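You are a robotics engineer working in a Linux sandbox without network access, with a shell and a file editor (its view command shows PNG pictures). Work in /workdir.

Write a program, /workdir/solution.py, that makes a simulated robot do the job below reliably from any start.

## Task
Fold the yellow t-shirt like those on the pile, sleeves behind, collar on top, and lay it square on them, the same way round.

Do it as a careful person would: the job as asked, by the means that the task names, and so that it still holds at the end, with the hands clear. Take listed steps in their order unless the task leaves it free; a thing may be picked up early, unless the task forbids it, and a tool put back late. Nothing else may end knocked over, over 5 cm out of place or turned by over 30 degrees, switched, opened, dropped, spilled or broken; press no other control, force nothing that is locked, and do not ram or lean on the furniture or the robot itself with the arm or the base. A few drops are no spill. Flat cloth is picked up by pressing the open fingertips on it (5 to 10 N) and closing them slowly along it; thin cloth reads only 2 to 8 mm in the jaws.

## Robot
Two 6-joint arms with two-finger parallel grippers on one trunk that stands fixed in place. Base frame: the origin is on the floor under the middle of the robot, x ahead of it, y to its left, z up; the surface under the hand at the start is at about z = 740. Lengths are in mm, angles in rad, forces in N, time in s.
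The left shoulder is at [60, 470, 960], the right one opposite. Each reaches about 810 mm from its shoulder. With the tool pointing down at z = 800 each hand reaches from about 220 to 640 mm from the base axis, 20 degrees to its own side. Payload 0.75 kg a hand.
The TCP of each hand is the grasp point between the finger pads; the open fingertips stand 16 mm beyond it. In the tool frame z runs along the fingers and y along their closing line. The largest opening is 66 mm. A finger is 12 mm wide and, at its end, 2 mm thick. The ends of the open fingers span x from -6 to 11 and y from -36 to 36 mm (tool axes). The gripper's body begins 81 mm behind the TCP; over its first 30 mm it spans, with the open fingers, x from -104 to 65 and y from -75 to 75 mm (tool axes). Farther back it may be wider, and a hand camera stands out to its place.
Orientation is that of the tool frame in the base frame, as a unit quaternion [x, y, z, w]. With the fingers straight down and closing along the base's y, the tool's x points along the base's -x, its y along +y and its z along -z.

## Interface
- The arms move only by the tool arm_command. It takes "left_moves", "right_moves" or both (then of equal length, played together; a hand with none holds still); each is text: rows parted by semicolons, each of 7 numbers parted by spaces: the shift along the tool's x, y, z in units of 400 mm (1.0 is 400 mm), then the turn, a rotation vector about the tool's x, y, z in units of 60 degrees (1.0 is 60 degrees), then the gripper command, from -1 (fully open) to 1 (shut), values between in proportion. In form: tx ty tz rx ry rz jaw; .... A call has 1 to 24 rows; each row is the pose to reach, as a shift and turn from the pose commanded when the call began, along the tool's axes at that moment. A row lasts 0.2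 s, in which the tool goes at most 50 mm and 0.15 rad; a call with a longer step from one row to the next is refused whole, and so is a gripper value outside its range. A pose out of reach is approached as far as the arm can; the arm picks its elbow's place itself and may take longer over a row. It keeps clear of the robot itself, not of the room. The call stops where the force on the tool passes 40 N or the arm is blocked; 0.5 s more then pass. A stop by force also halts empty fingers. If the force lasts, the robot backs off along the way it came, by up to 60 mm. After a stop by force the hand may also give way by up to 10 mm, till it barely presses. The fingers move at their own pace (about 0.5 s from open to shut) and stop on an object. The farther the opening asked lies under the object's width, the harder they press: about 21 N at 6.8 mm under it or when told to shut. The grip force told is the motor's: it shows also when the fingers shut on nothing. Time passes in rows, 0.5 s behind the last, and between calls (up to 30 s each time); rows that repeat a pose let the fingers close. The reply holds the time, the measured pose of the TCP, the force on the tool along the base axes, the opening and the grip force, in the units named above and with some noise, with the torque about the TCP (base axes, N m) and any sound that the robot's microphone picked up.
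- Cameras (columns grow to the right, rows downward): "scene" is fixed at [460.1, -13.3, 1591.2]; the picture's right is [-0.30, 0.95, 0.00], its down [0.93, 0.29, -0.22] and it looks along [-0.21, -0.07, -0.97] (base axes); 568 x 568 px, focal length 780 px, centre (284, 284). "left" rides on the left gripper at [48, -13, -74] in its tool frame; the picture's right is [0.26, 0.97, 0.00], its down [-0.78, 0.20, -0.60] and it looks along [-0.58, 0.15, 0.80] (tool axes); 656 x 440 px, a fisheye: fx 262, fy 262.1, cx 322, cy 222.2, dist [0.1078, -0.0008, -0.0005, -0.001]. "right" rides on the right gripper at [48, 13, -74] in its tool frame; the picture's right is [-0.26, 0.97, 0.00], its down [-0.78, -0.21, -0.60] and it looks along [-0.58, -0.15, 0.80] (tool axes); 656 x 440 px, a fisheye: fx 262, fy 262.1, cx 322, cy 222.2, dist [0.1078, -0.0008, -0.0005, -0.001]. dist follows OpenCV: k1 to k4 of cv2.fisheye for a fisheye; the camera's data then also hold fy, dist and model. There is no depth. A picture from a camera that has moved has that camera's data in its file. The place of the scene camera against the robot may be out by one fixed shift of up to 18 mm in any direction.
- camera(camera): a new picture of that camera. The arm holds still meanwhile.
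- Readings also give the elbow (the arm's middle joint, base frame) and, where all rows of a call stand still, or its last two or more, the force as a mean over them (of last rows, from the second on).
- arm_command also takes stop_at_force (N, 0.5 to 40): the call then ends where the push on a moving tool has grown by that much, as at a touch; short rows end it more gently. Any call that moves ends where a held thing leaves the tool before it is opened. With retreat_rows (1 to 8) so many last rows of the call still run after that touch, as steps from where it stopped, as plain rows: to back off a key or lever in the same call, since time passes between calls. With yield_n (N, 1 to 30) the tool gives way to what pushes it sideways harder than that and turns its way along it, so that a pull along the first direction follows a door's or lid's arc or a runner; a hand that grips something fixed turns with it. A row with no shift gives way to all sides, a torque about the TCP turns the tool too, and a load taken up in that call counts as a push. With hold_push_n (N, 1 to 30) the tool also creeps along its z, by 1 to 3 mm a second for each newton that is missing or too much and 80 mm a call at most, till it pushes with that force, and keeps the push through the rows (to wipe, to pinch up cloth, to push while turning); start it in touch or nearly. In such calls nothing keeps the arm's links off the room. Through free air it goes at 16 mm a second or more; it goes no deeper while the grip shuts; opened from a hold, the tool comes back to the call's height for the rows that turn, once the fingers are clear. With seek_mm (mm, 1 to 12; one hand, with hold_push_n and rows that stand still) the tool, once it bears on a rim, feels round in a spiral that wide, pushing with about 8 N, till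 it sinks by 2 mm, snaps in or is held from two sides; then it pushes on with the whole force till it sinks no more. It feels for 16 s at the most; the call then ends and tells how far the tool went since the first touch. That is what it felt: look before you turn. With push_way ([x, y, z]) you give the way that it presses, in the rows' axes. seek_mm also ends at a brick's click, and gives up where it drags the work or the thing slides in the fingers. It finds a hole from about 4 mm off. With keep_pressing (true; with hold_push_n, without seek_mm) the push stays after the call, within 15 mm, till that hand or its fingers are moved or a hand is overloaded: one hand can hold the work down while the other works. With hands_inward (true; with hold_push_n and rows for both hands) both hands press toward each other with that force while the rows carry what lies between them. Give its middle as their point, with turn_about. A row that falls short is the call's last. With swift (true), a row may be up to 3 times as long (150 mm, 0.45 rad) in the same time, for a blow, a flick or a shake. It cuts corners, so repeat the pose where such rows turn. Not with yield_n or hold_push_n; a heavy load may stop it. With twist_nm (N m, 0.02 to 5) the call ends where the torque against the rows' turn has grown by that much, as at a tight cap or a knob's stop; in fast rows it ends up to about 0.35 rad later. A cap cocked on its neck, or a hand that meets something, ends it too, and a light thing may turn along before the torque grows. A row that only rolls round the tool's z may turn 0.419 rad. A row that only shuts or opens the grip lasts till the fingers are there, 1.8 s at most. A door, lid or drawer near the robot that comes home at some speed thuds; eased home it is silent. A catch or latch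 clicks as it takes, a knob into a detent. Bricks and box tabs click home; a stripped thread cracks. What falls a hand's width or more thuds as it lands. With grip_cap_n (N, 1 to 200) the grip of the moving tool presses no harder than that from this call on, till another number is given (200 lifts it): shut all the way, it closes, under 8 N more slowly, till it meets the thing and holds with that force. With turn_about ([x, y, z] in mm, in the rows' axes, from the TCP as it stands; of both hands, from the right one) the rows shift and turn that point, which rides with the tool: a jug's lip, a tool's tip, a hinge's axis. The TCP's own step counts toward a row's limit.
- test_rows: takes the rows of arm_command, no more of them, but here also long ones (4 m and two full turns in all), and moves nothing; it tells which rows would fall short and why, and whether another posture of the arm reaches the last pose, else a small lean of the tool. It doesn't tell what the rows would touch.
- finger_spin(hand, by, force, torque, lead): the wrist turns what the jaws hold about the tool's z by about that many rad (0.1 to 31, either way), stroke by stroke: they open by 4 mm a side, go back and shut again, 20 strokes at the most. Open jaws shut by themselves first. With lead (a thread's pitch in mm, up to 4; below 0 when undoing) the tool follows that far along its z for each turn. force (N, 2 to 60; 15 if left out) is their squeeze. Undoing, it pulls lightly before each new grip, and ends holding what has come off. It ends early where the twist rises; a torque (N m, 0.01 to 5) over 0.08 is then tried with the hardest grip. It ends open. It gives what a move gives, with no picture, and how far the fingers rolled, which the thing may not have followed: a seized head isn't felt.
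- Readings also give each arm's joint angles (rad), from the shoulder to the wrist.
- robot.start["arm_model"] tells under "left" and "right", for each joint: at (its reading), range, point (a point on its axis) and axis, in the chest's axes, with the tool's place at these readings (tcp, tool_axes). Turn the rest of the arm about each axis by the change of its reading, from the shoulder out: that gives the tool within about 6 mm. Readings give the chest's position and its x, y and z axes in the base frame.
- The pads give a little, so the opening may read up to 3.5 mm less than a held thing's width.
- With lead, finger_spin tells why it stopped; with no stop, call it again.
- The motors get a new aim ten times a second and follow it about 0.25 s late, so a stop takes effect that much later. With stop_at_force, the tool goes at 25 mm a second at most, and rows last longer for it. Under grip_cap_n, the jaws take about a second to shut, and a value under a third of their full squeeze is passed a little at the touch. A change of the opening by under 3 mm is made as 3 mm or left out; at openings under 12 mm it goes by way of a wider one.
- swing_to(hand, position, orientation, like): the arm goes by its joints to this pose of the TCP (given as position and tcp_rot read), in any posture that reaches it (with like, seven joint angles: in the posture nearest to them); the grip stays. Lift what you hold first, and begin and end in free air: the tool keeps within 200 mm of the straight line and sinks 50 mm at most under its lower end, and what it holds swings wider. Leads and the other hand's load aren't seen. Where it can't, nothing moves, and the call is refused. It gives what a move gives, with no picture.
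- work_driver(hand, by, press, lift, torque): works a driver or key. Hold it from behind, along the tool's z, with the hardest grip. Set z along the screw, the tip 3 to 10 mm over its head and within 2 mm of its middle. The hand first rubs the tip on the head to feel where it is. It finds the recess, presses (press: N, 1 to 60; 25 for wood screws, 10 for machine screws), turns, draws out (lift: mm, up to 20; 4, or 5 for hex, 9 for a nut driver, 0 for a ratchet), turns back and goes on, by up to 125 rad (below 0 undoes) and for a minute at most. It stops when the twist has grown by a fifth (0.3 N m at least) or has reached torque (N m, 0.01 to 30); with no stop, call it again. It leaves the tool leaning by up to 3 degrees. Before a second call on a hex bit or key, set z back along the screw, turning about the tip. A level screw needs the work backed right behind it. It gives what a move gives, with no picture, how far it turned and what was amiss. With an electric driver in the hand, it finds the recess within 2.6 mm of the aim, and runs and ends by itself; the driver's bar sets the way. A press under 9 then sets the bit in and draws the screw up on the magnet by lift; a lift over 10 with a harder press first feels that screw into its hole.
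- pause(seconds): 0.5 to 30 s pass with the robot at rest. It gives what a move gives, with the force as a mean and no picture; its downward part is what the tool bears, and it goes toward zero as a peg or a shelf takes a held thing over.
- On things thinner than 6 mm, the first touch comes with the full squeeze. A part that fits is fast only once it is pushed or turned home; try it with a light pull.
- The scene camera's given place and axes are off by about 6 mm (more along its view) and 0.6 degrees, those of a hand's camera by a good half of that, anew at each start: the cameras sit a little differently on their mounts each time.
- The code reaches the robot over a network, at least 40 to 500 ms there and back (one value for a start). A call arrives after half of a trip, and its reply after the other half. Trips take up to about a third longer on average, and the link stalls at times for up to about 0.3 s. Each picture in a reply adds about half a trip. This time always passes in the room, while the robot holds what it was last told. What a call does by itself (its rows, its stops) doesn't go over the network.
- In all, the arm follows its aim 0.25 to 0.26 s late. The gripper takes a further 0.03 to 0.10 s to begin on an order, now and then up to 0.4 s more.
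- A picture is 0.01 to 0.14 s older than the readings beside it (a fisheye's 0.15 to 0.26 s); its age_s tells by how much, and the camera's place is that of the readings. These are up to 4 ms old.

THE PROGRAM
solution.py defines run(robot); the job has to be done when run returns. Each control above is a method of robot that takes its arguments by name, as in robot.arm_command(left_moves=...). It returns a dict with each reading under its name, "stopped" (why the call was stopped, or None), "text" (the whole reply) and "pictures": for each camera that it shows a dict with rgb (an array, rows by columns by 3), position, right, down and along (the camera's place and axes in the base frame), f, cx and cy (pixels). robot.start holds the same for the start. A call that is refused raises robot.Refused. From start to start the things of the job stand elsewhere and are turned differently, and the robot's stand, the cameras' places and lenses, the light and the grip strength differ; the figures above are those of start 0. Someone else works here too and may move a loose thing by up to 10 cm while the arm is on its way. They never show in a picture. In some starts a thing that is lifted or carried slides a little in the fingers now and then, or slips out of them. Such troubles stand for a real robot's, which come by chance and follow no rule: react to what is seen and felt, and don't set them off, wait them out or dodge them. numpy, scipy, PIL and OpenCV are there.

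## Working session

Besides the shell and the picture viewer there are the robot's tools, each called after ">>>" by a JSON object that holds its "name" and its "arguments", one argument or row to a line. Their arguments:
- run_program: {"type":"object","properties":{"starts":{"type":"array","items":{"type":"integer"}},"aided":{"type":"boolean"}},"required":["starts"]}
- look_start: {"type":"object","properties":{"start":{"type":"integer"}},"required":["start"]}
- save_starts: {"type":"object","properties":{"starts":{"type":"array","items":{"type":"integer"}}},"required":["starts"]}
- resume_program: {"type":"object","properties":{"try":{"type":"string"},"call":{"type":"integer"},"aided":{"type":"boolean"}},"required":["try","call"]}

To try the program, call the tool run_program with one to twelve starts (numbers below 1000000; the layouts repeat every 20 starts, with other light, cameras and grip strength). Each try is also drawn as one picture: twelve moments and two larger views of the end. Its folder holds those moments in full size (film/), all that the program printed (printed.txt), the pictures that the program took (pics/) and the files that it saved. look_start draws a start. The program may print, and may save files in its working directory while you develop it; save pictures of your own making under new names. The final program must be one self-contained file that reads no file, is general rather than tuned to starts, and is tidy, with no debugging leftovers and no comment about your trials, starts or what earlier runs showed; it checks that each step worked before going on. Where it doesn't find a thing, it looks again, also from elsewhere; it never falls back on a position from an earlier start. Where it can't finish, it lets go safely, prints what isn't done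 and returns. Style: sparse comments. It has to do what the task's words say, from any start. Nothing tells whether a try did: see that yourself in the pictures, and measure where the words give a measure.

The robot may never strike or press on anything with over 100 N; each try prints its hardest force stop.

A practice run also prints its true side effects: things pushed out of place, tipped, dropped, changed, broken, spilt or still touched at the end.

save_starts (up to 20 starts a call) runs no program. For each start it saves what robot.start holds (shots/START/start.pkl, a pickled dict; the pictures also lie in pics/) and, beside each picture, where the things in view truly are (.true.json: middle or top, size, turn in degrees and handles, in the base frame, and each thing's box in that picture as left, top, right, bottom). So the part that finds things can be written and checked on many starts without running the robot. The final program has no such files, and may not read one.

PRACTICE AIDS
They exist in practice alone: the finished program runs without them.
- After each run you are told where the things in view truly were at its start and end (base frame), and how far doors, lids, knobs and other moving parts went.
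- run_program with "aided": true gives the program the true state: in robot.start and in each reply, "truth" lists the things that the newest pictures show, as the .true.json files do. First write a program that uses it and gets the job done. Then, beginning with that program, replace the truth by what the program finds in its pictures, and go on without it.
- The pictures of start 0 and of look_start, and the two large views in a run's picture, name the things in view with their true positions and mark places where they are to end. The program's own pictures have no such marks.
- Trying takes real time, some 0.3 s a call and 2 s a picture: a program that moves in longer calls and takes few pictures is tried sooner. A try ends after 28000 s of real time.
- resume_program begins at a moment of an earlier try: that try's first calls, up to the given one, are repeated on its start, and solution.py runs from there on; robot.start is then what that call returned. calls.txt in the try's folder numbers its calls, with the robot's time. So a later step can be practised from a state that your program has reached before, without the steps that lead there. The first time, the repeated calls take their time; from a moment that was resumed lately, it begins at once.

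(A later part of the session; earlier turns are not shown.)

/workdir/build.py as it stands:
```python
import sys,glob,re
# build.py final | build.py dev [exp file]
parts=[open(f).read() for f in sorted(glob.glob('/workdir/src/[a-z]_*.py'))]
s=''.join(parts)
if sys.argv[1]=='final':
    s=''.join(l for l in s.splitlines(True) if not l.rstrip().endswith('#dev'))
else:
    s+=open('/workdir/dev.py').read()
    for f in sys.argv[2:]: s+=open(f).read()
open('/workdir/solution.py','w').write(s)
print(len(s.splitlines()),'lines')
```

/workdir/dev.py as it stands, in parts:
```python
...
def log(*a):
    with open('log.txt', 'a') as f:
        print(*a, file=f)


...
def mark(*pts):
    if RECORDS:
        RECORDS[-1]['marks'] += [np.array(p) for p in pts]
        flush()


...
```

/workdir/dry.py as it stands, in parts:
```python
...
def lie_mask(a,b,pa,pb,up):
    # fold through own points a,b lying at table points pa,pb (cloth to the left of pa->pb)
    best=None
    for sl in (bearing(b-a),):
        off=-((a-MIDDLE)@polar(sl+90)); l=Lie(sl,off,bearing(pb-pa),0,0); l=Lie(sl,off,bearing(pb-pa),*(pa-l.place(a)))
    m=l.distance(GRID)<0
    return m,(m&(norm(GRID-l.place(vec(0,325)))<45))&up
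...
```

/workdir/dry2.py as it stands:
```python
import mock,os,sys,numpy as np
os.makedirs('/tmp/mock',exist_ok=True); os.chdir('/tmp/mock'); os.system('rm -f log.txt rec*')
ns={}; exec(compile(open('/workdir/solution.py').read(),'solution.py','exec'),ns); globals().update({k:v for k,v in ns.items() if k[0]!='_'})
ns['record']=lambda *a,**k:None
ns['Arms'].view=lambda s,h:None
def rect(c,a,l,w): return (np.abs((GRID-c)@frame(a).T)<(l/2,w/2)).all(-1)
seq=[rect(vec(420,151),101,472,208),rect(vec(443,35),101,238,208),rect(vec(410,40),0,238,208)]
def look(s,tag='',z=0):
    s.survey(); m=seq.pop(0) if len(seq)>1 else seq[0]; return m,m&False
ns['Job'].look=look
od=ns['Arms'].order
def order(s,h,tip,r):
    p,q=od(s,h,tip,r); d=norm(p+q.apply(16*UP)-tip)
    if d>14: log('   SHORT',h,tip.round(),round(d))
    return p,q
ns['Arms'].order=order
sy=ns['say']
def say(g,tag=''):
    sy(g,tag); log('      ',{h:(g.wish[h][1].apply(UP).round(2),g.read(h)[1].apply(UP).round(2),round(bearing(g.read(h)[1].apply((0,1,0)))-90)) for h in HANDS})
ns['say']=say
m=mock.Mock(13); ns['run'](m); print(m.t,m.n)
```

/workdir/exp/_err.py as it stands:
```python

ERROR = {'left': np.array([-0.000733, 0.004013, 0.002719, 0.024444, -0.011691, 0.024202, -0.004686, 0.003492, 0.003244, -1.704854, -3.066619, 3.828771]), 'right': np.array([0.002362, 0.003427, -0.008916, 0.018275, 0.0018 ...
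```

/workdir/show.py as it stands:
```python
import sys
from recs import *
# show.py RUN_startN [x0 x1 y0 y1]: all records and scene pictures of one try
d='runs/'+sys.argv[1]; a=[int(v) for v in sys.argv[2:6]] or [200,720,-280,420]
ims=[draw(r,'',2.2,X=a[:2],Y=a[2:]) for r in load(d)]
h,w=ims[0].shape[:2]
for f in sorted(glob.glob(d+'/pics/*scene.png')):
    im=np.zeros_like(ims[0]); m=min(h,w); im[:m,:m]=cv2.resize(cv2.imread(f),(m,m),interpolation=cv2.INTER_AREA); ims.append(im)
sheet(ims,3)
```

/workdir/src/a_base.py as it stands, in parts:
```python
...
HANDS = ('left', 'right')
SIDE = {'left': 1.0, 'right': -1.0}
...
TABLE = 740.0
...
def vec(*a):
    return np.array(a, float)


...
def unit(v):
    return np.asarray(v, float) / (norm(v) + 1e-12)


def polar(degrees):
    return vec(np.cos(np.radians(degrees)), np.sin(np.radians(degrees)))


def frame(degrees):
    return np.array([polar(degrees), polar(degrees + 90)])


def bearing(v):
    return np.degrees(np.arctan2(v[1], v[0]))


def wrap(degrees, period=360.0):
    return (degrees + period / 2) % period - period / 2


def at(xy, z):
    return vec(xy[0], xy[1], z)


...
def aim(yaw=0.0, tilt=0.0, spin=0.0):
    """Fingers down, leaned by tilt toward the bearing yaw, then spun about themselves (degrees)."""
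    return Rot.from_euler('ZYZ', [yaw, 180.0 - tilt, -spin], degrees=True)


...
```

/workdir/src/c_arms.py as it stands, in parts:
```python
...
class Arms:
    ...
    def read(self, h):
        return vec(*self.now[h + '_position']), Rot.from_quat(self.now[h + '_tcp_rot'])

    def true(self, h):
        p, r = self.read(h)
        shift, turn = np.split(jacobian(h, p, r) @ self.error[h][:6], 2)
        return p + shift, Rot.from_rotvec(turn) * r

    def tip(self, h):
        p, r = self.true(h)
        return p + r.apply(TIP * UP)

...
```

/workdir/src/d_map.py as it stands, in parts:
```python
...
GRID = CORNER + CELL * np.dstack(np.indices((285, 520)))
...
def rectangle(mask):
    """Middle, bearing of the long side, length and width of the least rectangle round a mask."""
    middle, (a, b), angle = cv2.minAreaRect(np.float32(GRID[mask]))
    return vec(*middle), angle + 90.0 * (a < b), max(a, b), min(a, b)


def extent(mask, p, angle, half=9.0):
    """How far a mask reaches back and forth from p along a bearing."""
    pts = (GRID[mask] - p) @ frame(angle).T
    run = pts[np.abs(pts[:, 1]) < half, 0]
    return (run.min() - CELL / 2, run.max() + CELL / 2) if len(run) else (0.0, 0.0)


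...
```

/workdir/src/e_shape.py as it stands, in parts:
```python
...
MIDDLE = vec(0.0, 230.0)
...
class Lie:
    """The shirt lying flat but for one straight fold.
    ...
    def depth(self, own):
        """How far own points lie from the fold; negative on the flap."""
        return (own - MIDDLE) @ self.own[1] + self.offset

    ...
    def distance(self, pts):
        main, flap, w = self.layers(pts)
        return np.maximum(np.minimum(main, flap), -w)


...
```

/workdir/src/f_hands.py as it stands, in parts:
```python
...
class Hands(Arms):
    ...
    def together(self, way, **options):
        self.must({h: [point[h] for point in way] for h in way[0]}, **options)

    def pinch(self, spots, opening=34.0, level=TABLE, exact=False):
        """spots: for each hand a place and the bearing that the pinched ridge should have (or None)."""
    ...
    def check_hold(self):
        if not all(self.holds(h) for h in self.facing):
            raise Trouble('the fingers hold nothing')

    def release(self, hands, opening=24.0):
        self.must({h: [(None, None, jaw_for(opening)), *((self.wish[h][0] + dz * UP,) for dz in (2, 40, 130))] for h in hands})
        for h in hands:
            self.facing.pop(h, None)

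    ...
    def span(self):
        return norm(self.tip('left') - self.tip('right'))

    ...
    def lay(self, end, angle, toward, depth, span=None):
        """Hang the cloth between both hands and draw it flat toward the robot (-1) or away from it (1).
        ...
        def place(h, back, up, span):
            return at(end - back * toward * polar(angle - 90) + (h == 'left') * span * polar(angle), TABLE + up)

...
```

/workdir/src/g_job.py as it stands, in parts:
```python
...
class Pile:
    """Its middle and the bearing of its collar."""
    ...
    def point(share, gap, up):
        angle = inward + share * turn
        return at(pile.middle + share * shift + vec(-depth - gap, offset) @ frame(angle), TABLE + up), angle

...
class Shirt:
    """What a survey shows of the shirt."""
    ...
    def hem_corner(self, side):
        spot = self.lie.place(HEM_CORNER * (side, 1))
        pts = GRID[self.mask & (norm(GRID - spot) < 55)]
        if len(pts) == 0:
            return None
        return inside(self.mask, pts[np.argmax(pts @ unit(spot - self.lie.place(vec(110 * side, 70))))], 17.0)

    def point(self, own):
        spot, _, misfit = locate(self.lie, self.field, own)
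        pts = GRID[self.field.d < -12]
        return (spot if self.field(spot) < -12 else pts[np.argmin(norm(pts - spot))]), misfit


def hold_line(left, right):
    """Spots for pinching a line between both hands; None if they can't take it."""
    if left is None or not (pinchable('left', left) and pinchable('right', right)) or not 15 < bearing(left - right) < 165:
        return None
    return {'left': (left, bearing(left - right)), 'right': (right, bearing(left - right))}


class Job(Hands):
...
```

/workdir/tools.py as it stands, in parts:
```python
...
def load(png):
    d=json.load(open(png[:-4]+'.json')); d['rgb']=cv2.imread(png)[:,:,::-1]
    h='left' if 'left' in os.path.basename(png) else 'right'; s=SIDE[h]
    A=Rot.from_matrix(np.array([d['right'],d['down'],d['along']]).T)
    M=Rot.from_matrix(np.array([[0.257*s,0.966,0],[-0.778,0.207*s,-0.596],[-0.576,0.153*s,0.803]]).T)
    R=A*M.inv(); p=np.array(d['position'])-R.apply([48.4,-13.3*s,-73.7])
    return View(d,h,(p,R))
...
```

>>> {"name": "resume_program", "arguments": {
  "try": "026_start17",
  "call": 127,
  "aided": true
}}

```text
start 17: the program ran to its end; ended at 291 s after 27 calls; force stops 0; side effects: none; picture: runs/027_start17/film.png
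truly, at the start (base frame, mm): yellow t-shirt middle [498.0, -98.0, 775.0], its own corners (two of the hem, then the upper outer ends) [[424.0, -66.0, 742.0], [502.0, -76.0, 741.0], [479.0, -197.0, 741.0], [467.0, -9.0, 743.0]], the middle of its top edge [566.0, -180.0, 742.0], 17% lying open; folded yellow t-shirt middle [395.0, -525.0, 771.0], turned -110.0 degrees; folded yellow t-shirt middle [405.0, -523.0, 750.0], turned -112.0 degrees
truly, at the end (base frame, mm): yellow t-shirt middle [391.0, 56.0, 756.0], its own corners (two of the hem, then the upper outer ends) [[470.0, 137.0, 755.0], [410.0, 86.0, 742.0], [447.0, -47.0, 741.0], [424.0, 112.0, 741.0]], the middle of its top edge [536.0, 13.0, 742.0], 36% lying open
```

```bash
cd /workdir; cut -c1-220 runs/027_start17/log.txt; python show.py 027_start17
```

```text
[247.0 746s] look 0 strip area 96 | l [ 268  297 1240] d[-2 -3  5] F[ 5 -5 10] w0.0 | r [ 264 -133 1245] d[-6 -3 10] F[ 0 -3 -7] w0.0
     own [[441, 389, 742], [301, 372, 742], [463, 20, 745], [410, 24, 746]] neck [448, -80, 742] open 0.57 top 766.0
   strip [414. 148.] -81 474 [226. 218. 206. 203. 201.]
[252.2 750s] down | l [483 171 742] d[ 6 -4 16] F[ 2 -1  5] w44.1 | r [351 148 748] d[ 5  7 28] F[ -5 -14   6] w44.1
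     own [[441, 389, 742], [301, 372, 742], [463, 20, 745], [410, 24, 746]] neck [448, -80, 742] open 0.57 top 766.0
[254.6 763s] pinched | l [488 169 741] d[11 -6 24] F[ 3 -1 14] w7.8 | r [354 153 748] d[ 8 12 36] F[-1  0  6] w4.3
     own [[462, 371, 742], [305, 361, 742], [456, 38, 745], [404, 45, 746]] neck [437, -62, 742] open 0.52 top 766.0
[259.2 790s] halved | l [494 171 749] d[ 1 -4 -5] F[11 -9 -4] w6.2 | r [354 162 780] d[ 7  4 26] F[ -4 -16   3] w4.3
     own [[528, 10, 743], [375, 53, 741], [433, 30, 758], [460, 8, 753]] neck [414, -50, 742] open 0.3 top 794.0
[266.4 806s] look 1 packet area 52 | l [ 268  296 1240] d[-2 -4  5] F[ 5 -5 10] w0.0 | r [ 264 -131 1243] d[-6 -1  8] F[-1  0 -4] w0.0
     own [[529, 9, 742], [375, 54, 741], [433, 29, 758], [460, 7, 752]] neck [414, -50, 742] open 0.32 top 784.0
   packet [440.  66.] -90 length 243 [[-117.0, 96.0], [-120.0, 102.0], [-117.0, 120.0], [-132.0, 132.0], [-132.0, 123.0]]
[271.8 811s] down | l [544   3 747] d[ 7 -5 27] F[-12   9  12] w44.5 | r [339   6 753] d[ 5 10 28] F[-1 -1  3] w44.1
     own [[533, 9, 741], [375, 54, 741], [435, 25, 759], [463, 1, 750]] neck [414, -54, 742] open 0.32 top 783.0
[274.5 828s] pinched | l [544  -4 747] d[  8 -12  30] F[-3  1 12] w7.0 | r [346   5 742] d[12  9 26] F[ 8 10  8] w5.1
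     own [[539, 7, 741], [376, 55, 741], [438, 26, 753], [476, 0, 745]] neck [412, -51, 742] open 0.3 top 787.0
[279.9 862s] hang | l [303 143 965] d[ 3 -8  0] F[  6 -12   0] w6.2 | r [296 -53 971] d[-3  6  6] F[ 6 16  2] w5.1
     own [[279, 138, 965], [400, 93, 752], [298, -47, 881], [293, 114, 913]] neck [346, 9, 957] open 0.19 top 1012.0
[282.9 881s] laid | l [487 145 769] d[-1 -6 13] F[-12   5   3] w6.2 | r [479 -48 781] d[ 0 12 25] F[-15 -11   0] w4.7
     own [[464, 138, 771], [410, 86, 743], [446, -48, 741], [425, 114, 741]] neck [530, 12, 758] open 0.33 top 820.0
[290.4 902s] look 2 packet area 58 | l [ 268  297 1240] d[-3 -3  5] F[ 5 -4 11] w0.0 | r [ 265 -132 1242] d[-5 -2  7] F[ 0  0 -5] w0.0
     own [[470, 137, 755], [410, 86, 742], [447, -47, 741], [424, 112, 741]] neck [536, 13, 742] open 0.36 top 804.0
   packet [403.  44.] -4 length 285 [[-102.0, 61.0], [-111.0, 121.0], [-120.0, 122.0], [-122.0, 121.0], [-123.0, 114.0]]
```

View /workdir/v/m.png

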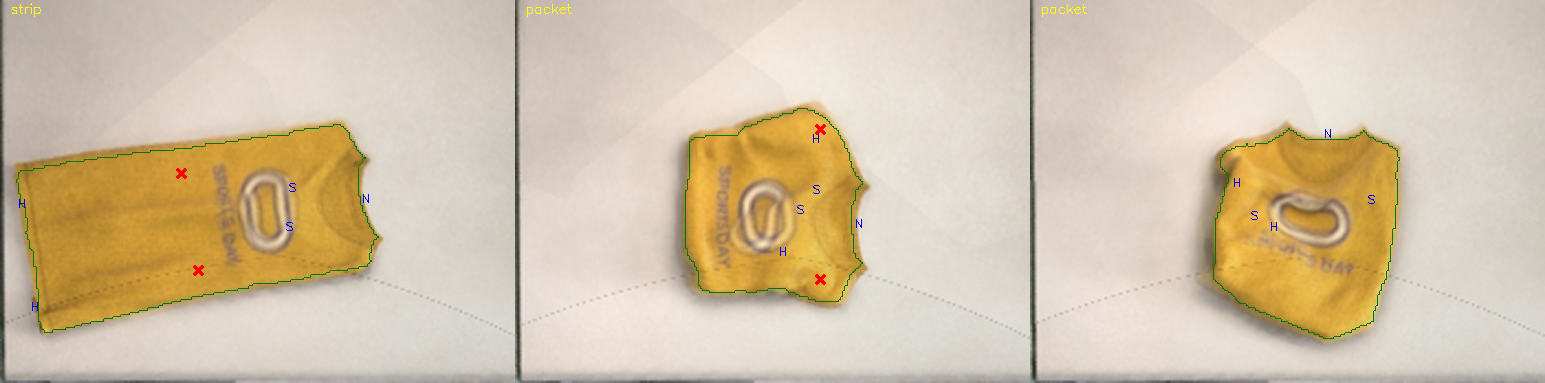

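View /workdir/runs/027_start17/film.png

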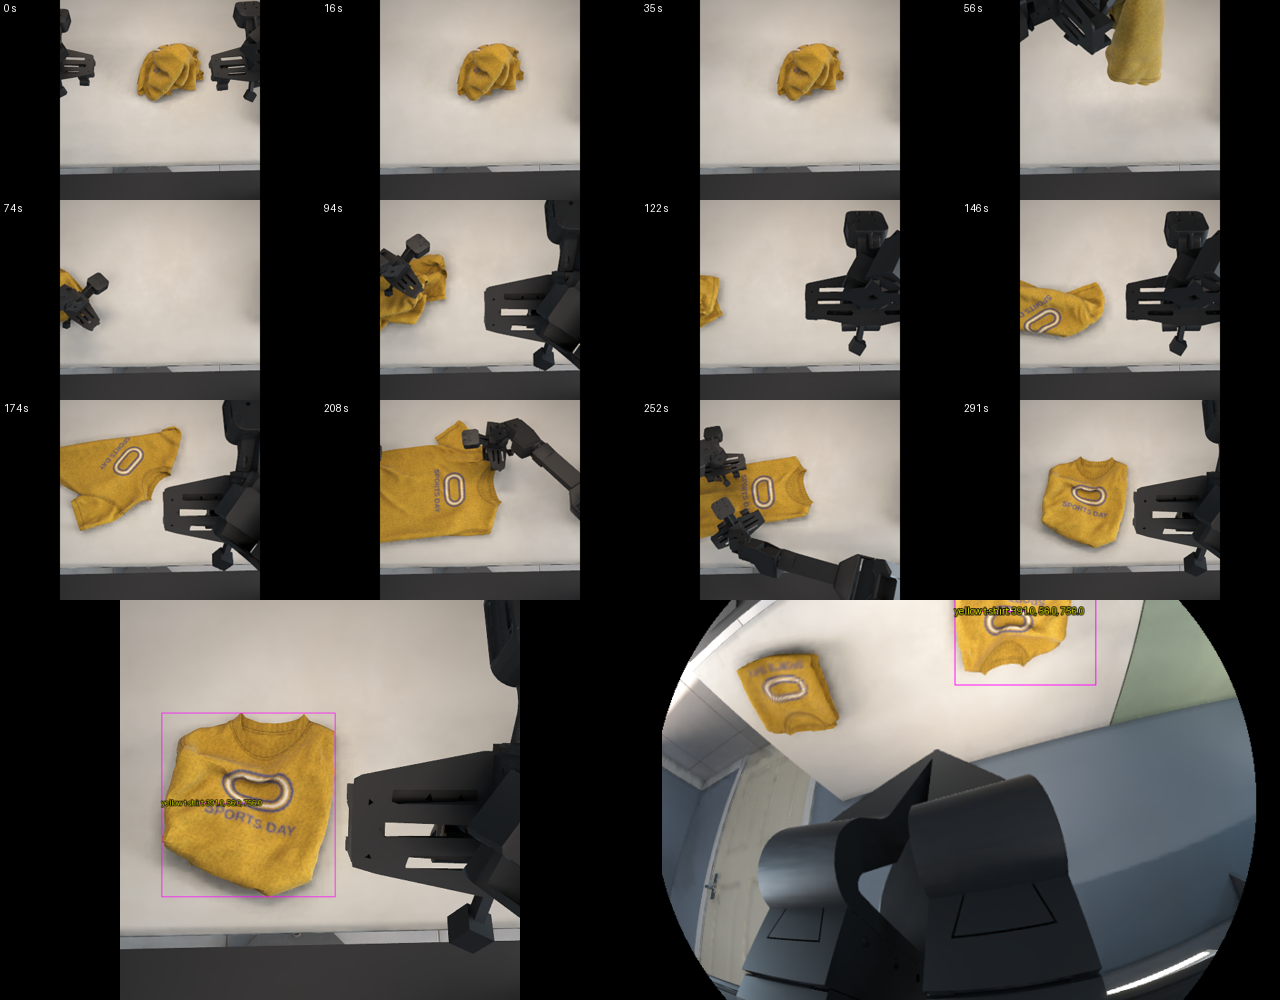

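```bash
cd /workdir && python - <<'E'
import cv2,glob,numpy as np,json
ims=[]
for s in (4,5,7,8,10,12,13,17,18):
    f=sorted(glob.glob(f'runs/026_start{s}/pics/*scene.png'))[-1]
    im=cv2.imread(f); d=json.load(open(f[:-4]+'.json'))
    R=np.array([d['right'],d['down'],d['along']]); v=R@(np.array([405,-222,795])-np.array(d['position'])); c=v[:2]/v[2]*d['f']+(d['cx'],d['cy'])
    up=R@np.array([1,0,0.]); a=np.degrees(np.arctan2(up[0],-up[1]))
    M=cv2.getRotationMatrix2D(tuple(c),a,1.25); M[:,2]+=np.array([200,200])-c
    o=cv2.warpAffine(im,M,(400,400),flags=cv2.INTER_CUBIC); cv2.putText(o,str(s),(5,20),0,0.7,(255,0,0),2); ims.append(o)
cv2.imwrite('v/m.png',np.vstack([np.hstack(ims[i:i+3]) for i in (0,3,6)]))
E
```

```text
(no output)
```

View /workdir/v/m.png

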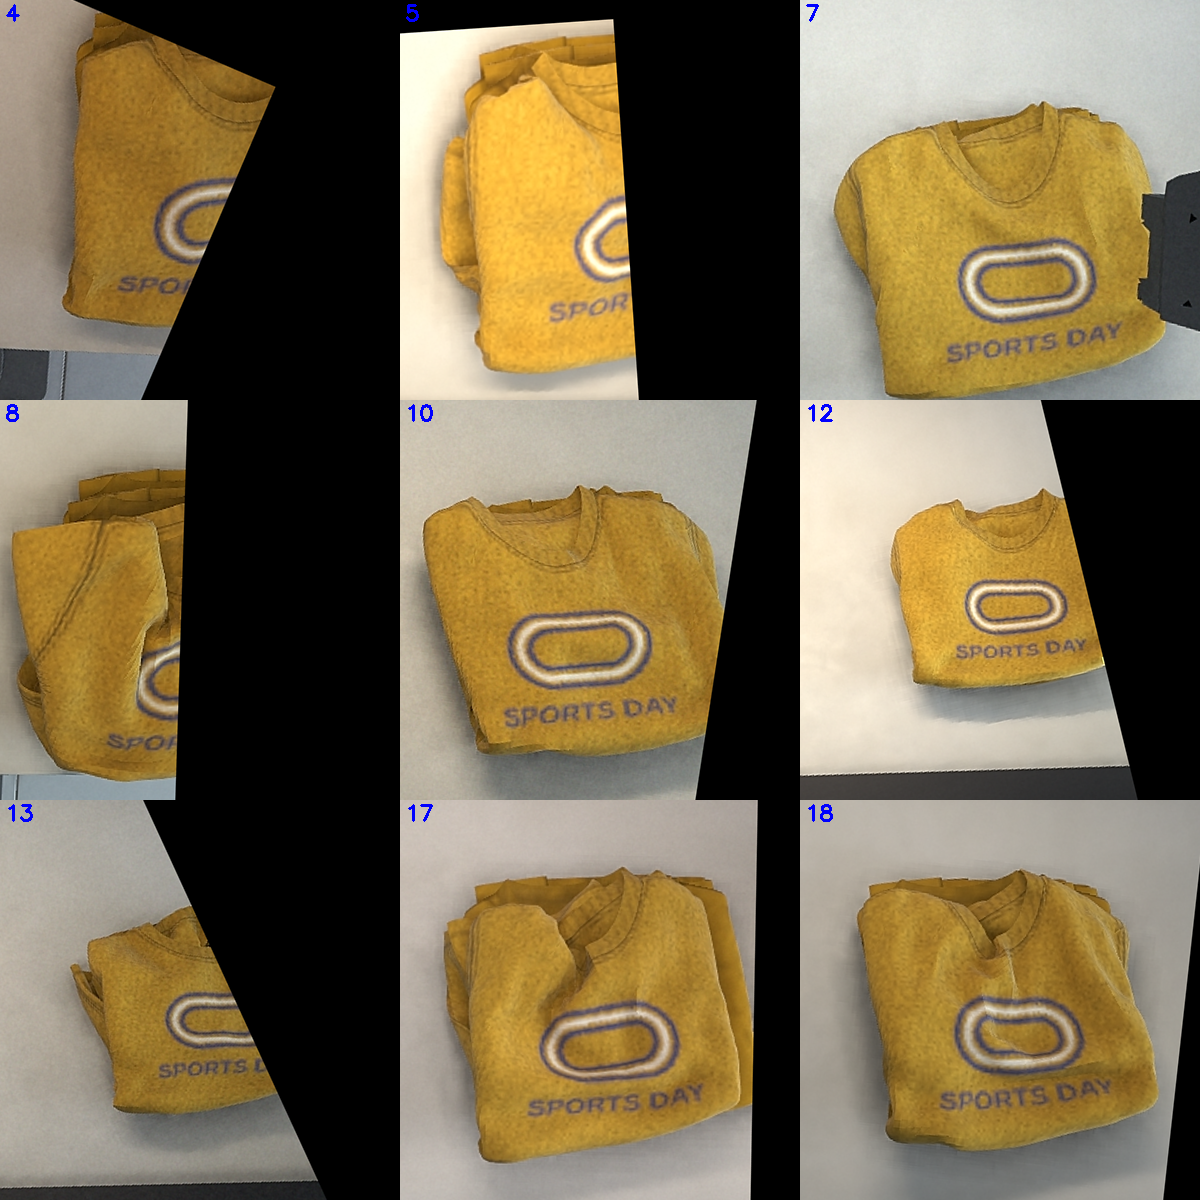

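```bash
cd /workdir
awk '$2>190 && $2<208' runs/026_start17/calls.txt; sed -n 50,62p runs/026_start17/log.txt | cut -c1-200
```

```text
104 190.8 s arm_command
105 191.8 s arm_command
106 193.8 s arm_command
107 197.4 s arm_command
108 197.6 s camera
109 198.0 s camera
110 200.0 s arm_command
111 200.2 s camera
112 200.7 s camera
113 205.7 s arm_command
114 207.9 s arm_command
[191.8 1079s] laid 402 room [465.0, 415.0] | l [288 310 754] d[ 6 -4  6] F[ 3 -1  4] w3.5 | r [287 -72 743] d[ 5 -1 -5] F[6 9 0] w2.0
     own [[561, 352, 745], [303, 329, 757], [372, -15, 741], [683, -7, 746]] neck [431, -110, 742] open 0.8 top 772.0
[200.0 1109s] look 7 open area 143 | l [ 270  299 1235] d[ 0 -1  0] F[ 4 -5  9] w0.0 | r [ 270 -126 1227] d[ 0  5 -8] F[1 4 0] w0.0
     own [[561, 351, 744], [286, 334, 752], [373, -14, 741], [683, -7, 746]] neck [433, -110, 742] open 0.81 top 767.0
   lie [ 90. 133. -86. 284.  95.] misfit 0.058 up True collar -86
   local 1.3 3.6
[205.7 1117s] down | l [508 329 740] d[ 3 -5 12] F[ 0  1 13] w34.3 | r [539 -77 744] d[ 4  5 22] F[-10  -9  16] w34.3
     own [[562, 351, 743], [285, 334, 752], [373, -14, 741], [684, -7, 745]] neck [434, -110, 742] open 0.81 top 767.0
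[207.9 1135s] pinched | l [510 328 740] d[ 5 -6 11] F[-3  1 13] w6.2 | r [540 -74 744] d[ 5  8 19] F[-9 -5 12] w3.1
     own [[550, 352, 742], [277, 345, 752], [379, -16, 741], [682, -10, 747]] neck [450, -112, 742] open 0.8 top 764.0
[215.7 1202s] laid 431 room [345.0, 405.0] | l [576 318 751] d[-1 -1  3] F[-14   5   2] w3.5 | r [632 -87 752] d[-2  3  4] F[-8 -4  3] w3.1
     own [[538, 331, 742], [334, 315, 752], [277, -67, 749], [503, -41, 746]] neck [547, -135, 742] open 0.74 top 765.0
[224.6 1228s] look 8 s3 area 133 | l [ 270  299 1235] d[ 0 -1  0] F[ 5 -5  9] w0.0 | r [ 270 -125 1224] d[  0   5 -11] F[ 0  0 -5] w0.0
```

```bash
cd /workdir && cat > exp/c5.py <<'E'


def setup(robot, pile=(394, -517, -19), edges=(209, 897, 412, -722)):
    g = Job(robot)
    g.error, g.edges = ERROR, vec(*edges)
    g.pile = g.home = Pile(vec(*pile[:2]), pile[2])
    g.wish = {h: (g.tip(h), g.true(h)[1]) for h in HANDS}
    return g


HEM, TOP = 'left', 'right'
LINE = {HEM: vec(101.0, 15.0), TOP: vec(109.0, 416.0)}
WIDTH = {HEM: 194.0, TOP: 208.0}
CUFF = vec(245.0, 328.0)


def first_side(g, end):
    shirt = Shirt(*g.look('open'))
    g.pinch(hold_line(*(shirt.point(LINE[h] * (shirt.far, 1))[0] for h in HANDS)))
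    g.lay(end, 90, -1, 370, g.span() + 28)


def second_side(g):
    shirt = Shirt(*g.look('first'))
    side = np.sign(shirt.lie.depth(vec(100, 230)) - shirt.lie.depth(vec(-100, 230)))
    spots = {h: shirt.point(LINE[h] * (side, 1))[0] for h in HANDS}
    along = bearing(spots['left'] - spots['right'])
    for h in HANDS:
        near, far = extent(shirt.mask, spots[h] - 10 * SIDE[h] * polar(along), along - 90)
        log('   ', h, 'edges', round(near), round(far))
        spots[h] = spots[h] + (near + WIDTH[h] + 6) * polar(along - 90)
    mark(*spots.values())
    out = polar(bearing(spots['left'] - spots['right']) - 90)
    held = {HEM: shirt.hem_corner(side), TOP: shirt.point(CUFF * (side, 1))[0]}
    g.pinch({h: (held[h], along) for h in HANDS})
    start = {h: g.tip(h)[:2] for h in HANDS}
    radius = {h: (start[h] - spots[h]) @ out for h in HANDS}
    log('   radius', radius)
    g.together([{h: (at(start[h] - (1 - np.cos(a)) * radius[h] * out, TABLE + max(0.7 * radius[h], 45) * np.sin(a) + 7 * a),) for h in HANDS}
                for a in np.radians([25, 55, 90, 120, 150, 180])], step=40, rest=1)
    say(g, 'over')
    g.check_hold()
    g.release(HANDS)


def measure(g, tag, collar, z):
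    mask, printed = g.look(tag, TABLE + z)
    middle, angle, _, _ = rectangle(mask)
    collar = collar + wrap(angle - collar, 90.0)
    back, front = extent(mask, middle, collar, 70.0)
    start = middle + back * polar(collar)
    log('   ', tag, middle.round(), round(collar), 'length', round(front - back), [np.round(extent(mask, start + s * polar(collar), collar + 90)).astype(int).tolist() for s in np.linspace(25, front - back - 55, 6)])
    return mask, start, collar, front - back


def across_line(mask, p, probe, collar, inset):
    near, far = extent(mask, probe, 0 + wrap(collar + 90, 180.0))
    out = polar(wrap(collar + 90, 180.0))
    return {TOP: p + (far - inset) * out, HEM: p + (near + inset) * out}


def hem_over(g, mask, hem, collar, travel=266, lift=235):
    spots = across_line(mask, hem + 18 * polar(collar), hem + 35 * polar(collar), collar, 28)
    g.pinch({h: (spots[h], collar + 90) for h in HANDS})
    apart = unit(spots['left'] - spots['right'])
    start = {h: g.tip(h)[:2] + 5 * SIDE[h] * apart for h in HANDS}

    def pose(ahead, up):
        return {h: (at(start[h] + ahead * polar(collar), TABLE + up),) for h in HANDS}
    g.together([pose(0, 60), pose(0, lift)], step=40)
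    say(g, 'lifted')
    g.together([pose(0.45 * travel, lift - 35), pose(travel - 50, 100), pose(travel, 32)], step=40, rest=1)
    say(g, 'hem over')
    g.check_hold()
    g.release(HANDS)


def flip_carry(g, mask, fold, collar, length, to, angle, level, overhang=52, inset=30, opening=44.0, ridge=90):
    line = fold + (length - overhang) * polar(collar)
    spots = across_line(mask, line, line - 20 * polar(collar), collar, inset)
    g.pinch({h: (spots[h], collar + ridge) for h in HANDS}, opening)
    own = {h: (g.tip(h)[:2] - fold) @ frame(collar).T - (0, 6 * SIDE[h]) for h in HANDS}
    turn = wrap(angle + 180 - collar)
    lean = 25 * (ridge == 90)
    r = {h: Rot.from_rotvec(np.radians(lean * -SIDE[h]) * at(polar(angle), 0)) * aim(g.facing[h] + turn) for h in HANDS}

    def over(origin, bearing_, share, up, turned):
        return {h: (at(origin + (own[h] * (share, 1 - 2 * turned)) @ frame(bearing_), up), r[h] if turned else None) for h in HANDS}

    g.together([over(fold, collar, 0.9, TABLE + 70, 0), over(fold, collar, 0.5, TABLE + 170, 0), over(fold, collar, 0.3, level + 235, 0), over(to, angle, 0.05, level + 235, 1)], rest=2)
    say(g, 'hang')
    g.check_hold()
    g.together([over(to, angle, 0.1, level + 185, 1), over(to, angle, 0.6, level + 130, 1), over(to, angle, 0.95, level + 50, 1), over(to, angle, 1.03, level + 22, 1)], step=35, rest=1)
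    say(g, 'laid')
    g.release(HANDS, 30.0)
E
cat > exp/r28.py <<'E'


def run(robot):
    g = setup(robot)
    first_side(g, vec(265, -299))
    second_side(g)
    mask, hem, collar, _ = measure(g, 'strip', -90, 10)
    hem_over(g, mask, hem, collar)
    mask, fold, collar, length = measure(g, 'packet', collar, 14)
    flip_carry(g, mask, fold, collar, length, vec(290, 40), 0, TABLE)
    measure(g, 'done', 0, 14)
E
python build.py dev exp/_err.py exp/c5.py exp/r28.py
python - <<'E'
s=open('/workdir/dry2.py').read()
s=s.replace("seq=[rect(vec(420,151),101,472,208),rect(vec(443,35),101,238,208),rect(vec(410,40),0,238,208)]","""def lie_mask(a,b,pa,pb):
    sl=bearing(b-a); off=-((a-MIDDLE)@polar(sl+90)); l=Lie(sl,off,bearing(pb-pa),0,0); l=Lie(sl,off,bearing(pb-pa),*(pa-l.place(a)))
    return l.distance(GRID)<0
seq=eval(sys.argv[1])""")
open('/workdir/dry2.py','w').write(s)
E
python dry2.py "[lie_mask(vec(157,14),vec(150,398),vec(282,314),vec(282,-70)),lie_mask(vec(101,15),vec(109,416),vec(265,102),vec(265,-299)),rect(vec(368,-115),90,466,204),rect(vec(368,-100),90,238,204),rect(vec(410,40),0,238,208)]"; grep -v own /tmp/mock/log.txt | cut -c1-200
```

```text
1198 lines
81.2 29
   lie [ 91. 149. -90. 285.  95.] misfit 0.005 up False collar -91
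       {'left': (array([ 0., -0., -1.]), array([-0.01, -0.02, -1.  ]), -88), 'right': (array([-0.  ,  0.21, -0.98]), array([ 0.01,  0.19, -0.98]), 86)}
[9.6 7s] pinched | l [533 312 718] d[0 0 0] F[0 0 0] w4.0 | r [534 -99 714] d[0 0 0] F[-1  0  0] w4.0
       {'left': (array([ 0., -0., -1.]), array([-0.01, -0.02, -1.  ]), -88), 'right': (array([-0.  ,  0.21, -0.98]), array([ 0.01,  0.19, -0.98]), 86)}
[19.2 7s] laid 439 room [420.0, 420.0] | l [265 122 748] d[0 0 0] F[0 0 0] w4.0 | r [ 265 -299  748] d[0 0 0] F[-1  0  0] w4.0
       {'left': (array([-0., -0., -1.]), array([-0.02, -0.  , -1.  ]), -88), 'right': (array([ 0.,  0., -1.]), array([ 0.  , -0.01, -1.  ]), 87)}
   lie [  89.  102.  -90.  267. -111.] misfit 0.007 up False collar -89
    left edges -203 71
    right edges -217 68
       {'left': (array([ 0., -0., -1.]), array([-0.02, -0.02, -1.  ]), -86), 'right': (array([-0.02,  0.45, -0.89]), array([-0.02,  0.44, -0.9 ]), 89)}
[32.0 8s] pinched | l [517 115 715] d[0 0 0] F[0 0 0] w4.0 | r [ 608 -207  714] d[0 0 0] F[-1  0  0] w4.0
       {'left': (array([ 0., -0., -1.]), array([-0.02, -0.02, -1.  ]), -86), 'right': (array([-0.02,  0.45, -0.89]), array([-0.02,  0.44, -0.9 ]), 89)}
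   radius {'left': 52.40272658995776, 'right': 131.54822014634664}
[35.2 8s] over | l [412 111 762] d[0 0 0] F[0 0 0] w4.0 | r [ 345 -217  762] d[0 0 0] F[-1  0  0] w4.0
       {'left': (array([ 0., -0., -1.]), array([-0.02, -0.01, -1.  ]), -86), 'right': (array([-0.02,  0.45, -0.89]), array([-0.02,  0.44, -0.9 ]), 89)}
    strip [ 368. -114.] -90 length 465 [[-102, 102], [-102, 102], [-102, 102], [-102, 102], [-102, 102], [-102, 102]]
       {'left': (array([ 0.,  0., -1.]), array([-0.02, -0.  , -1.  ]), 2), 'right': (array([ 0.45,  0.3 , -0.84]), array([ 0.46,  0.3 , -0.84]), 31)}
[47.6 8s] pinched | l [289 107 720] d[0 0 0] F[0 0 0] w4.0 | r [437  94 711] d[0 0 0] F[-1  0  0] w4.0
       {'left': (array([ 0.,  0., -1.]), array([-0.02, -0.  , -1.  ]), 2), 'right': (array([ 0.45,  0.3 , -0.84]), array([ 0.46,  0.3 , -0.84]), 31)}
[49.8 8s] lifted | l [284 107 975] d[0 0 0] F[0 0 0] w4.0 | r [442  94 975] d[0 0 0] F[-1  0  0] w4.0
       {'left': (array([ 0.,  0., -1.]), array([-0.02, -0.01, -1.  ]), 2), 'right': (array([ 0.45,  0.3 , -0.84]), array([ 0.5 ,  0.35, -0.79]), 30)}
[52.8 8s] hem over | l [ 284 -158  772] d[0 0 0] F[0 0 0] w4.0 | r [ 442 -172  772] d[0 0 0] F[-1  0  0] w4.0
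       {'left': (array([ 0.,  0., -1.]), array([ 0.1 , -0.34, -0.94]), 1), 'right': (array([ 0.45,  0.3 , -0.84]), array([ 0.37,  0.23, -0.9 ]), 31)}
    packet [368. -99.] -90 length 237 [[-102, 102], [-102, 102], [-102, 102], [-102, 102], [-102, 102], [-102, 102]]
       {'left': (array([ 0.41, -0.36, -0.84]), array([ 0.39, -0.36, -0.85]), -40), 'right': (array([ 0.,  0., -1.]), array([ 0.01, -0.01, -1.  ]), -3)}
[65.6 9s] pinched | l [ 293 -158  711] d[0 0 0] F[0 0 0] w4.0 | r [ 433 -171  718] d[0 0 0] F[-1  0  0] w4.0
       {'left': (array([ 0.41, -0.36, -0.84]), array([ 0.4 , -0.36, -0.85]), -40), 'right': (array([ 0.,  0., -1.]), array([ 0.01, -0.01, -1.  ]), -3)}
[70.8 9s] hang | l [299 121 975] d[0 0 0] F[0 0 0] w4.0 | r [300 -32 975] d[0 0 0] F[-1  0  0] w4.0
       {'left': (array([-0.  , -0.42, -0.91]), array([-0.02, -0.44, -0.9 ]), -127), 'right': (array([ 0.  ,  0.42, -0.91]), array([ 0.01,  0.41, -0.91]), -94)}
[73.6 9s] laid | l [473 121 762] d[0 0 0] F[0 0 0] w4.0 | r [486 -32 762] d[0 0 0] F[-1  0  0] w4.0
       {'left': (array([-0.  , -0.42, -0.91]), array([-0.01, -0.44, -0.9 ]), -127), 'right': (array([ 0.  ,  0.42, -0.91]), array([ 0.  ,  0.41, -0.91]), -93)}
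    done [411.  39.] 0 length 237 [[-104, 104], [-104, 104], [-104, 104], [-104, 104], [-104, 104], [-104, 104]]
```

```bash
cd /workdir && python - <<'E'
s=open('exp/c5.py').read()
s=s.replace("""collar, 28)
    g.pinch({h: (spots[h], collar + 90) for h in HANDS})""","""collar, 17)
    g.pinch({h: (spots[h], collar) for h in HANDS})""")
open('exp/c5.py','w').write(s)
E
python build.py dev exp/_err.py exp/c5.py exp/r28.py
python dry2.py "[lie_mask(vec(157,14),vec(150,398),vec(282,314),vec(282,-70)),lie_mask(vec(101,15),vec(109,416),vec(265,102),vec(265,-299)),rect(vec(368,-115),90,466,204),rect(vec(368,-100),90,238,204),rect(vec(410,40),0,238,208)]"; grep -v own /tmp/mock/log.txt | cut -c1-200 | sed -n 15,21p
```

```text
1198 lines
82.60000000000001 29
       {'left': (array([ 0., -0., -1.]), array([-0.02, -0.01, -1.  ]), -86), 'right': (array([-0.02,  0.45, -0.89]), array([-0.02,  0.44, -0.9 ]), 89)}
    strip [ 368. -114.] -90 length 465 [[-102, 102], [-102, 102], [-102, 102], [-102, 102], [-102, 102], [-102, 102]]
       {'left': (array([ 0., -0., -1.]), array([-0.02, -0.  , -1.  ]), -88), 'right': (array([ 0.08,  0.66, -0.74]), array([ 0.08,  0.65, -0.75]), 80)}
[48.0 14s] pinched | l [278 107 720] d[0 0 0] F[0 0 0] w4.0 | r [448  94 710] d[0 0 0] F[-1  0  0] w4.0
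       {'left': (array([ 0., -0., -1.]), array([-0.02, -0.  , -1.  ]), -88), 'right': (array([ 0.08,  0.66, -0.74]), array([ 0.08,  0.65, -0.75]), 80)}
[50.2 14s] lifted | l [273 107 975] d[0 0 0] F[0 0 0] w4.0 | r [453  94 975] d[0 0 0] F[-1  0  0] w4.0
       {'left': (array([ 0., -0., -1.]), array([-0.02, -0.01, -1.  ]), -88), 'right': (array([ 0.08,  0.66, -0.74]), array([ 0.09,  0.66, -0.75]), 80)}
```

>>> {"name": "resume_program", "arguments": {
  "try": "026_start17",
  "call": 106,
  "aided": true
}}

```text
start 17: the program ran to its end; ended at 311 s after 49 calls; force stops 0; side effects: none; picture: runs/028_start17/film.png
truly, at the start (base frame, mm): yellow t-shirt middle [498.0, -98.0, 775.0], its own corners (two of the hem, then the upper outer ends) [[424.0, -66.0, 742.0], [502.0, -76.0, 741.0], [479.0, -197.0, 741.0], [467.0, -9.0, 743.0]], the middle of its top edge [566.0, -180.0, 742.0], 17% lying open; folded yellow t-shirt middle [395.0, -525.0, 771.0], turned -110.0 degrees; folded yellow t-shirt middle [405.0, -523.0, 750.0], turned -112.0 degrees
truly, at the end (base frame, mm): yellow t-shirt middle [397.0, 20.0, 760.0], its own corners (two of the hem, then the upper outer ends) [[448.0, 58.0, 759.0], [515.0, -39.0, 742.0], [381.0, 44.0, 767.0], [395.0, -7.0, 786.0]], the middle of its top edge [354.0, -83.0, 756.0], 27% lying open
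```

```bash
cd /workdir; cut -c1-220 runs/028_start17/log.txt; python show.py 028_start17 180 720 -400 400
```

```text
[200.0 618s] look 0 open area 143 | l [ 269  298 1242] d[-1 -2  7] F[ 4 -4  8] w0.0 | r [ 267 -132 1242] d[-3 -2  7] F[ 0 -4 -8] w0.0
     own [[561, 351, 744], [286, 334, 752], [373, -14, 741], [683, -7, 746]] neck [433, -110, 742] open 0.81 top 767.0
   lie [ 90. 134. -86. 283.  95.] misfit 0.058 up True collar -86
[211.0 631s] down | l [497 325 745] d[ 7 -8 16] F[1 0 3] w33.9 | r [539 -73 745] d[ 4  8 23] F[-3 -3  4] w33.9
     own [[561, 351, 744], [286, 334, 752], [373, -14, 741], [683, -7, 746]] neck [433, -110, 742] open 0.81 top 767.0
[213.2 641s] pinched | l [500 324 740] d[10 -9 20] F[-4  1 11] w5.9 | r [543 -67 744] d[ 8 14 31] F[13  9 11] w3.9
     own [[550, 352, 742], [279, 344, 752], [380, -16, 741], [679, -11, 748]] neck [451, -111, 742] open 0.8 top 764.0
[223.5 691s] laid 421 room [420.0, 420.0] | l [273 104 760] d[ 8  0 12] F[-4  6  2] w2.7 | r [ 271 -287  759] d[ 6 11 11] F[2 1 2] w3.5
     own [[323, 126, 748], [490, 143, 742], [596, -219, 742], [414, -243, 756]] neck [350, -322, 753] open 0.67 top 771.0
[231.7 709s] look 1 first area 120 | l [ 269  298 1242] d[-1 -2  7] F[ 4 -5  9] w0.0 | r [ 267 -133 1241] d[-3 -3  6] F[-1 -2 -6] w0.0
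     own [[328, 128, 747], [490, 143, 742], [596, -219, 742], [415, -244, 755]] neck [354, -326, 744] open 0.68 top 767.0
   lie [ 89.  73. -90. 274. -99.] misfit 0.050 up False collar -89
    left edges -179 70
    right edges -205 63
[238.1 714s] down | l [493 128 744] d[ 7 -7 19] F[ 1 -1  3] w33.9 | r [ 586 -191  745] d[ 5 10 22] F[3 2 3] w33.9
     own [[328, 128, 747], [490, 143, 742], [595, -218, 743], [415, -244, 755]] neck [354, -326, 744] open 0.68 top 767.0
[240.3 725s] pinched | l [496 125 740] d[10 -9 24] F[-2  2 11] w3.9 | r [ 588 -187  743] d[ 7 13 29] F[-9 -4 10] w2.0
     own [[342, 131, 747], [491, 139, 750], [602, -212, 748], [422, -241, 755]] neck [365, -325, 742] open 0.69 top 767.0
   radius {'left': 35.248004403174065, 'right': 115.62074802108239}
[243.5 739s] over | l [432 119 770] d[ 6 -4  8] F[ 6 -5  0] w3.5 | r [ 364 -185  782] d[ 6 10 19] F[2 2 4] w1.6
     own [[340, 131, 747], [427, 133, 781], [377, -210, 788], [422, -241, 755]] neck [365, -325, 742] open 0.51 top 798.0
[251.7 756s] look 2 strip area 86 | l [ 269  297 1242] d[-1 -2  7] F[ 4 -5  9] w0.0 | r [ 266 -134 1242] d[-4 -4  8] F[ 0 -2 -6] w0.0
     own [[340, 131, 747], [422, 137, 757], [361, -196, 772], [424, -244, 753]] neck [365, -325, 742] open 0.51 top 779.0
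    strip [374. -94.] -90 length 474 [[-99, 78], [-96, 87], [-96, 96], [-93, 99], [-96, 102], [-96, 102]]
[257.4 762s] down | l [295 124 746] d[ 7 -6 16] F[ 2 -2  3] w33.9 | r [435 129 749] d[ 4 11 30] F[ -9 -11   7] w33.9
     own [[340, 132, 747], [424, 140, 750], [361, -196, 772], [424, -244, 753]] neck [365, -325, 742] open 0.51 top 779.0
[259.6 772s] pinched | l [301 123 742] d[13 -8 19] F[ 2  2 10] w6.6 | r [434 135 748] d[ 3 17 37] F[-6 -4 10] w5.9
     own [[325, 137, 751], [434, 143, 747], [364, -191, 771], [426, -239, 753]] neck [366, -320, 742] open 0.49 top 780.0
[261.9 784s] lifted | l [299 123 970] d[ 3  0 -5] F[ 0  2 -5] w4.3 | r [437 139 968] d[-1  4 -7] F[10 12  1] w4.7
     own [[322, 141, 964], [442, 145, 966], [361, -68, 769], [425, -118, 753]] neck [365, -198, 742] open 0.38 top 984.0
[265.1 799s] hem over | l [ 304 -145  786] d[ 8 -2 14] F[-1  1  1] w4.3 | r [ 443 -120  795] d[ 4 11 23] F[2 2 3] w4.7
     own [[326, -124, 782], [444, -112, 791], [363, -72, 762], [426, -118, 750]] neck [365, -197, 742] open 0.27 top 812.0
[279.1 842s] look 3 packet area 44 | l [ 269  297 1243] d[-1 -2  8] F[ 5 -5 10] w0.0 | r [ 266 -133 1242] d[-4 -3  7] F[-1 -2 -6] w0.0
     own [[346, -152, 780], [434, -116, 795], [362, -71, 762], [426, -118, 750]] neck [365, -197, 742] open 0.27 top 812.0
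    packet [381. -88.] -90 length 228 [[-112, 106], [-112, 112], [-110, 112], [-110, 110], [-110, 106], [-106, 100]]
[284.9 851s] down | l [ 307 -152  751] d[ 8 -9 30] F[-5 14 14] w44.1 | r [ 458 -144  750] d[ 7 11 23] F[2 1 4] w43.7
     own [[347, -163, 779], [439, -117, 769], [363, -74, 763], [426, -118, 744]] neck [372, -201, 744] open 0.26 top 785.0
[287.6 874s] pinched | l [ 313 -154  751] d[ 13 -10  30] F[ 1 -2 12] w8.2 | r [ 459 -138  747] d[ 7 16 29] F[ 3  3 12] w7.8
     own [[355, -175, 774], [439, -127, 766], [360, -86, 763], [424, -125, 744]] neck [375, -208, 744] open 0.25 top 787.0
[293.0 911s] hang | l [301 111 975] d[ 2 -3  0] F[ 3 -5 -2] w3.5 | r [300 -42 980] d[1 2 5] F[7 9 1] w6.6
     own [[271, 57, 950], [317, -36, 1004], [274, 37, 896], [283, 0, 913]] neck [252, -62, 878] open 0.12 top 1022.0
[296.2 930s] laid | l [477 111 776] d[ 2 -3 14] F[-7  4  3] w3.5 | r [457 -36 782] d[-2  7 20] F[-10  -6   3] w6.6
     own [[446, 58, 761], [474, -30, 807], [381, 45, 767], [397, -4, 785]] neck [354, -79, 764] open 0.25 top 825.0
[309.8 973s] look 4 done area 45 | l [ 269  298 1242] d[-1 -2  7] F[ 4 -4  8] w0.0 | r [ 266 -131 1237] d[-4 -1  2] F[ 0  0 -5] w0.0
     own [[448, 58, 759], [515, -39, 742], [381, 44, 767], [395, -7, 786]] neck [354, -83, 756] open 0.27 top 810.0
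    done [386.  16.] 14 length 272 [[-76, 47], [-81, 87], [-96, 102], [-109, 107], [-89, 109], [-89, 102]]
```

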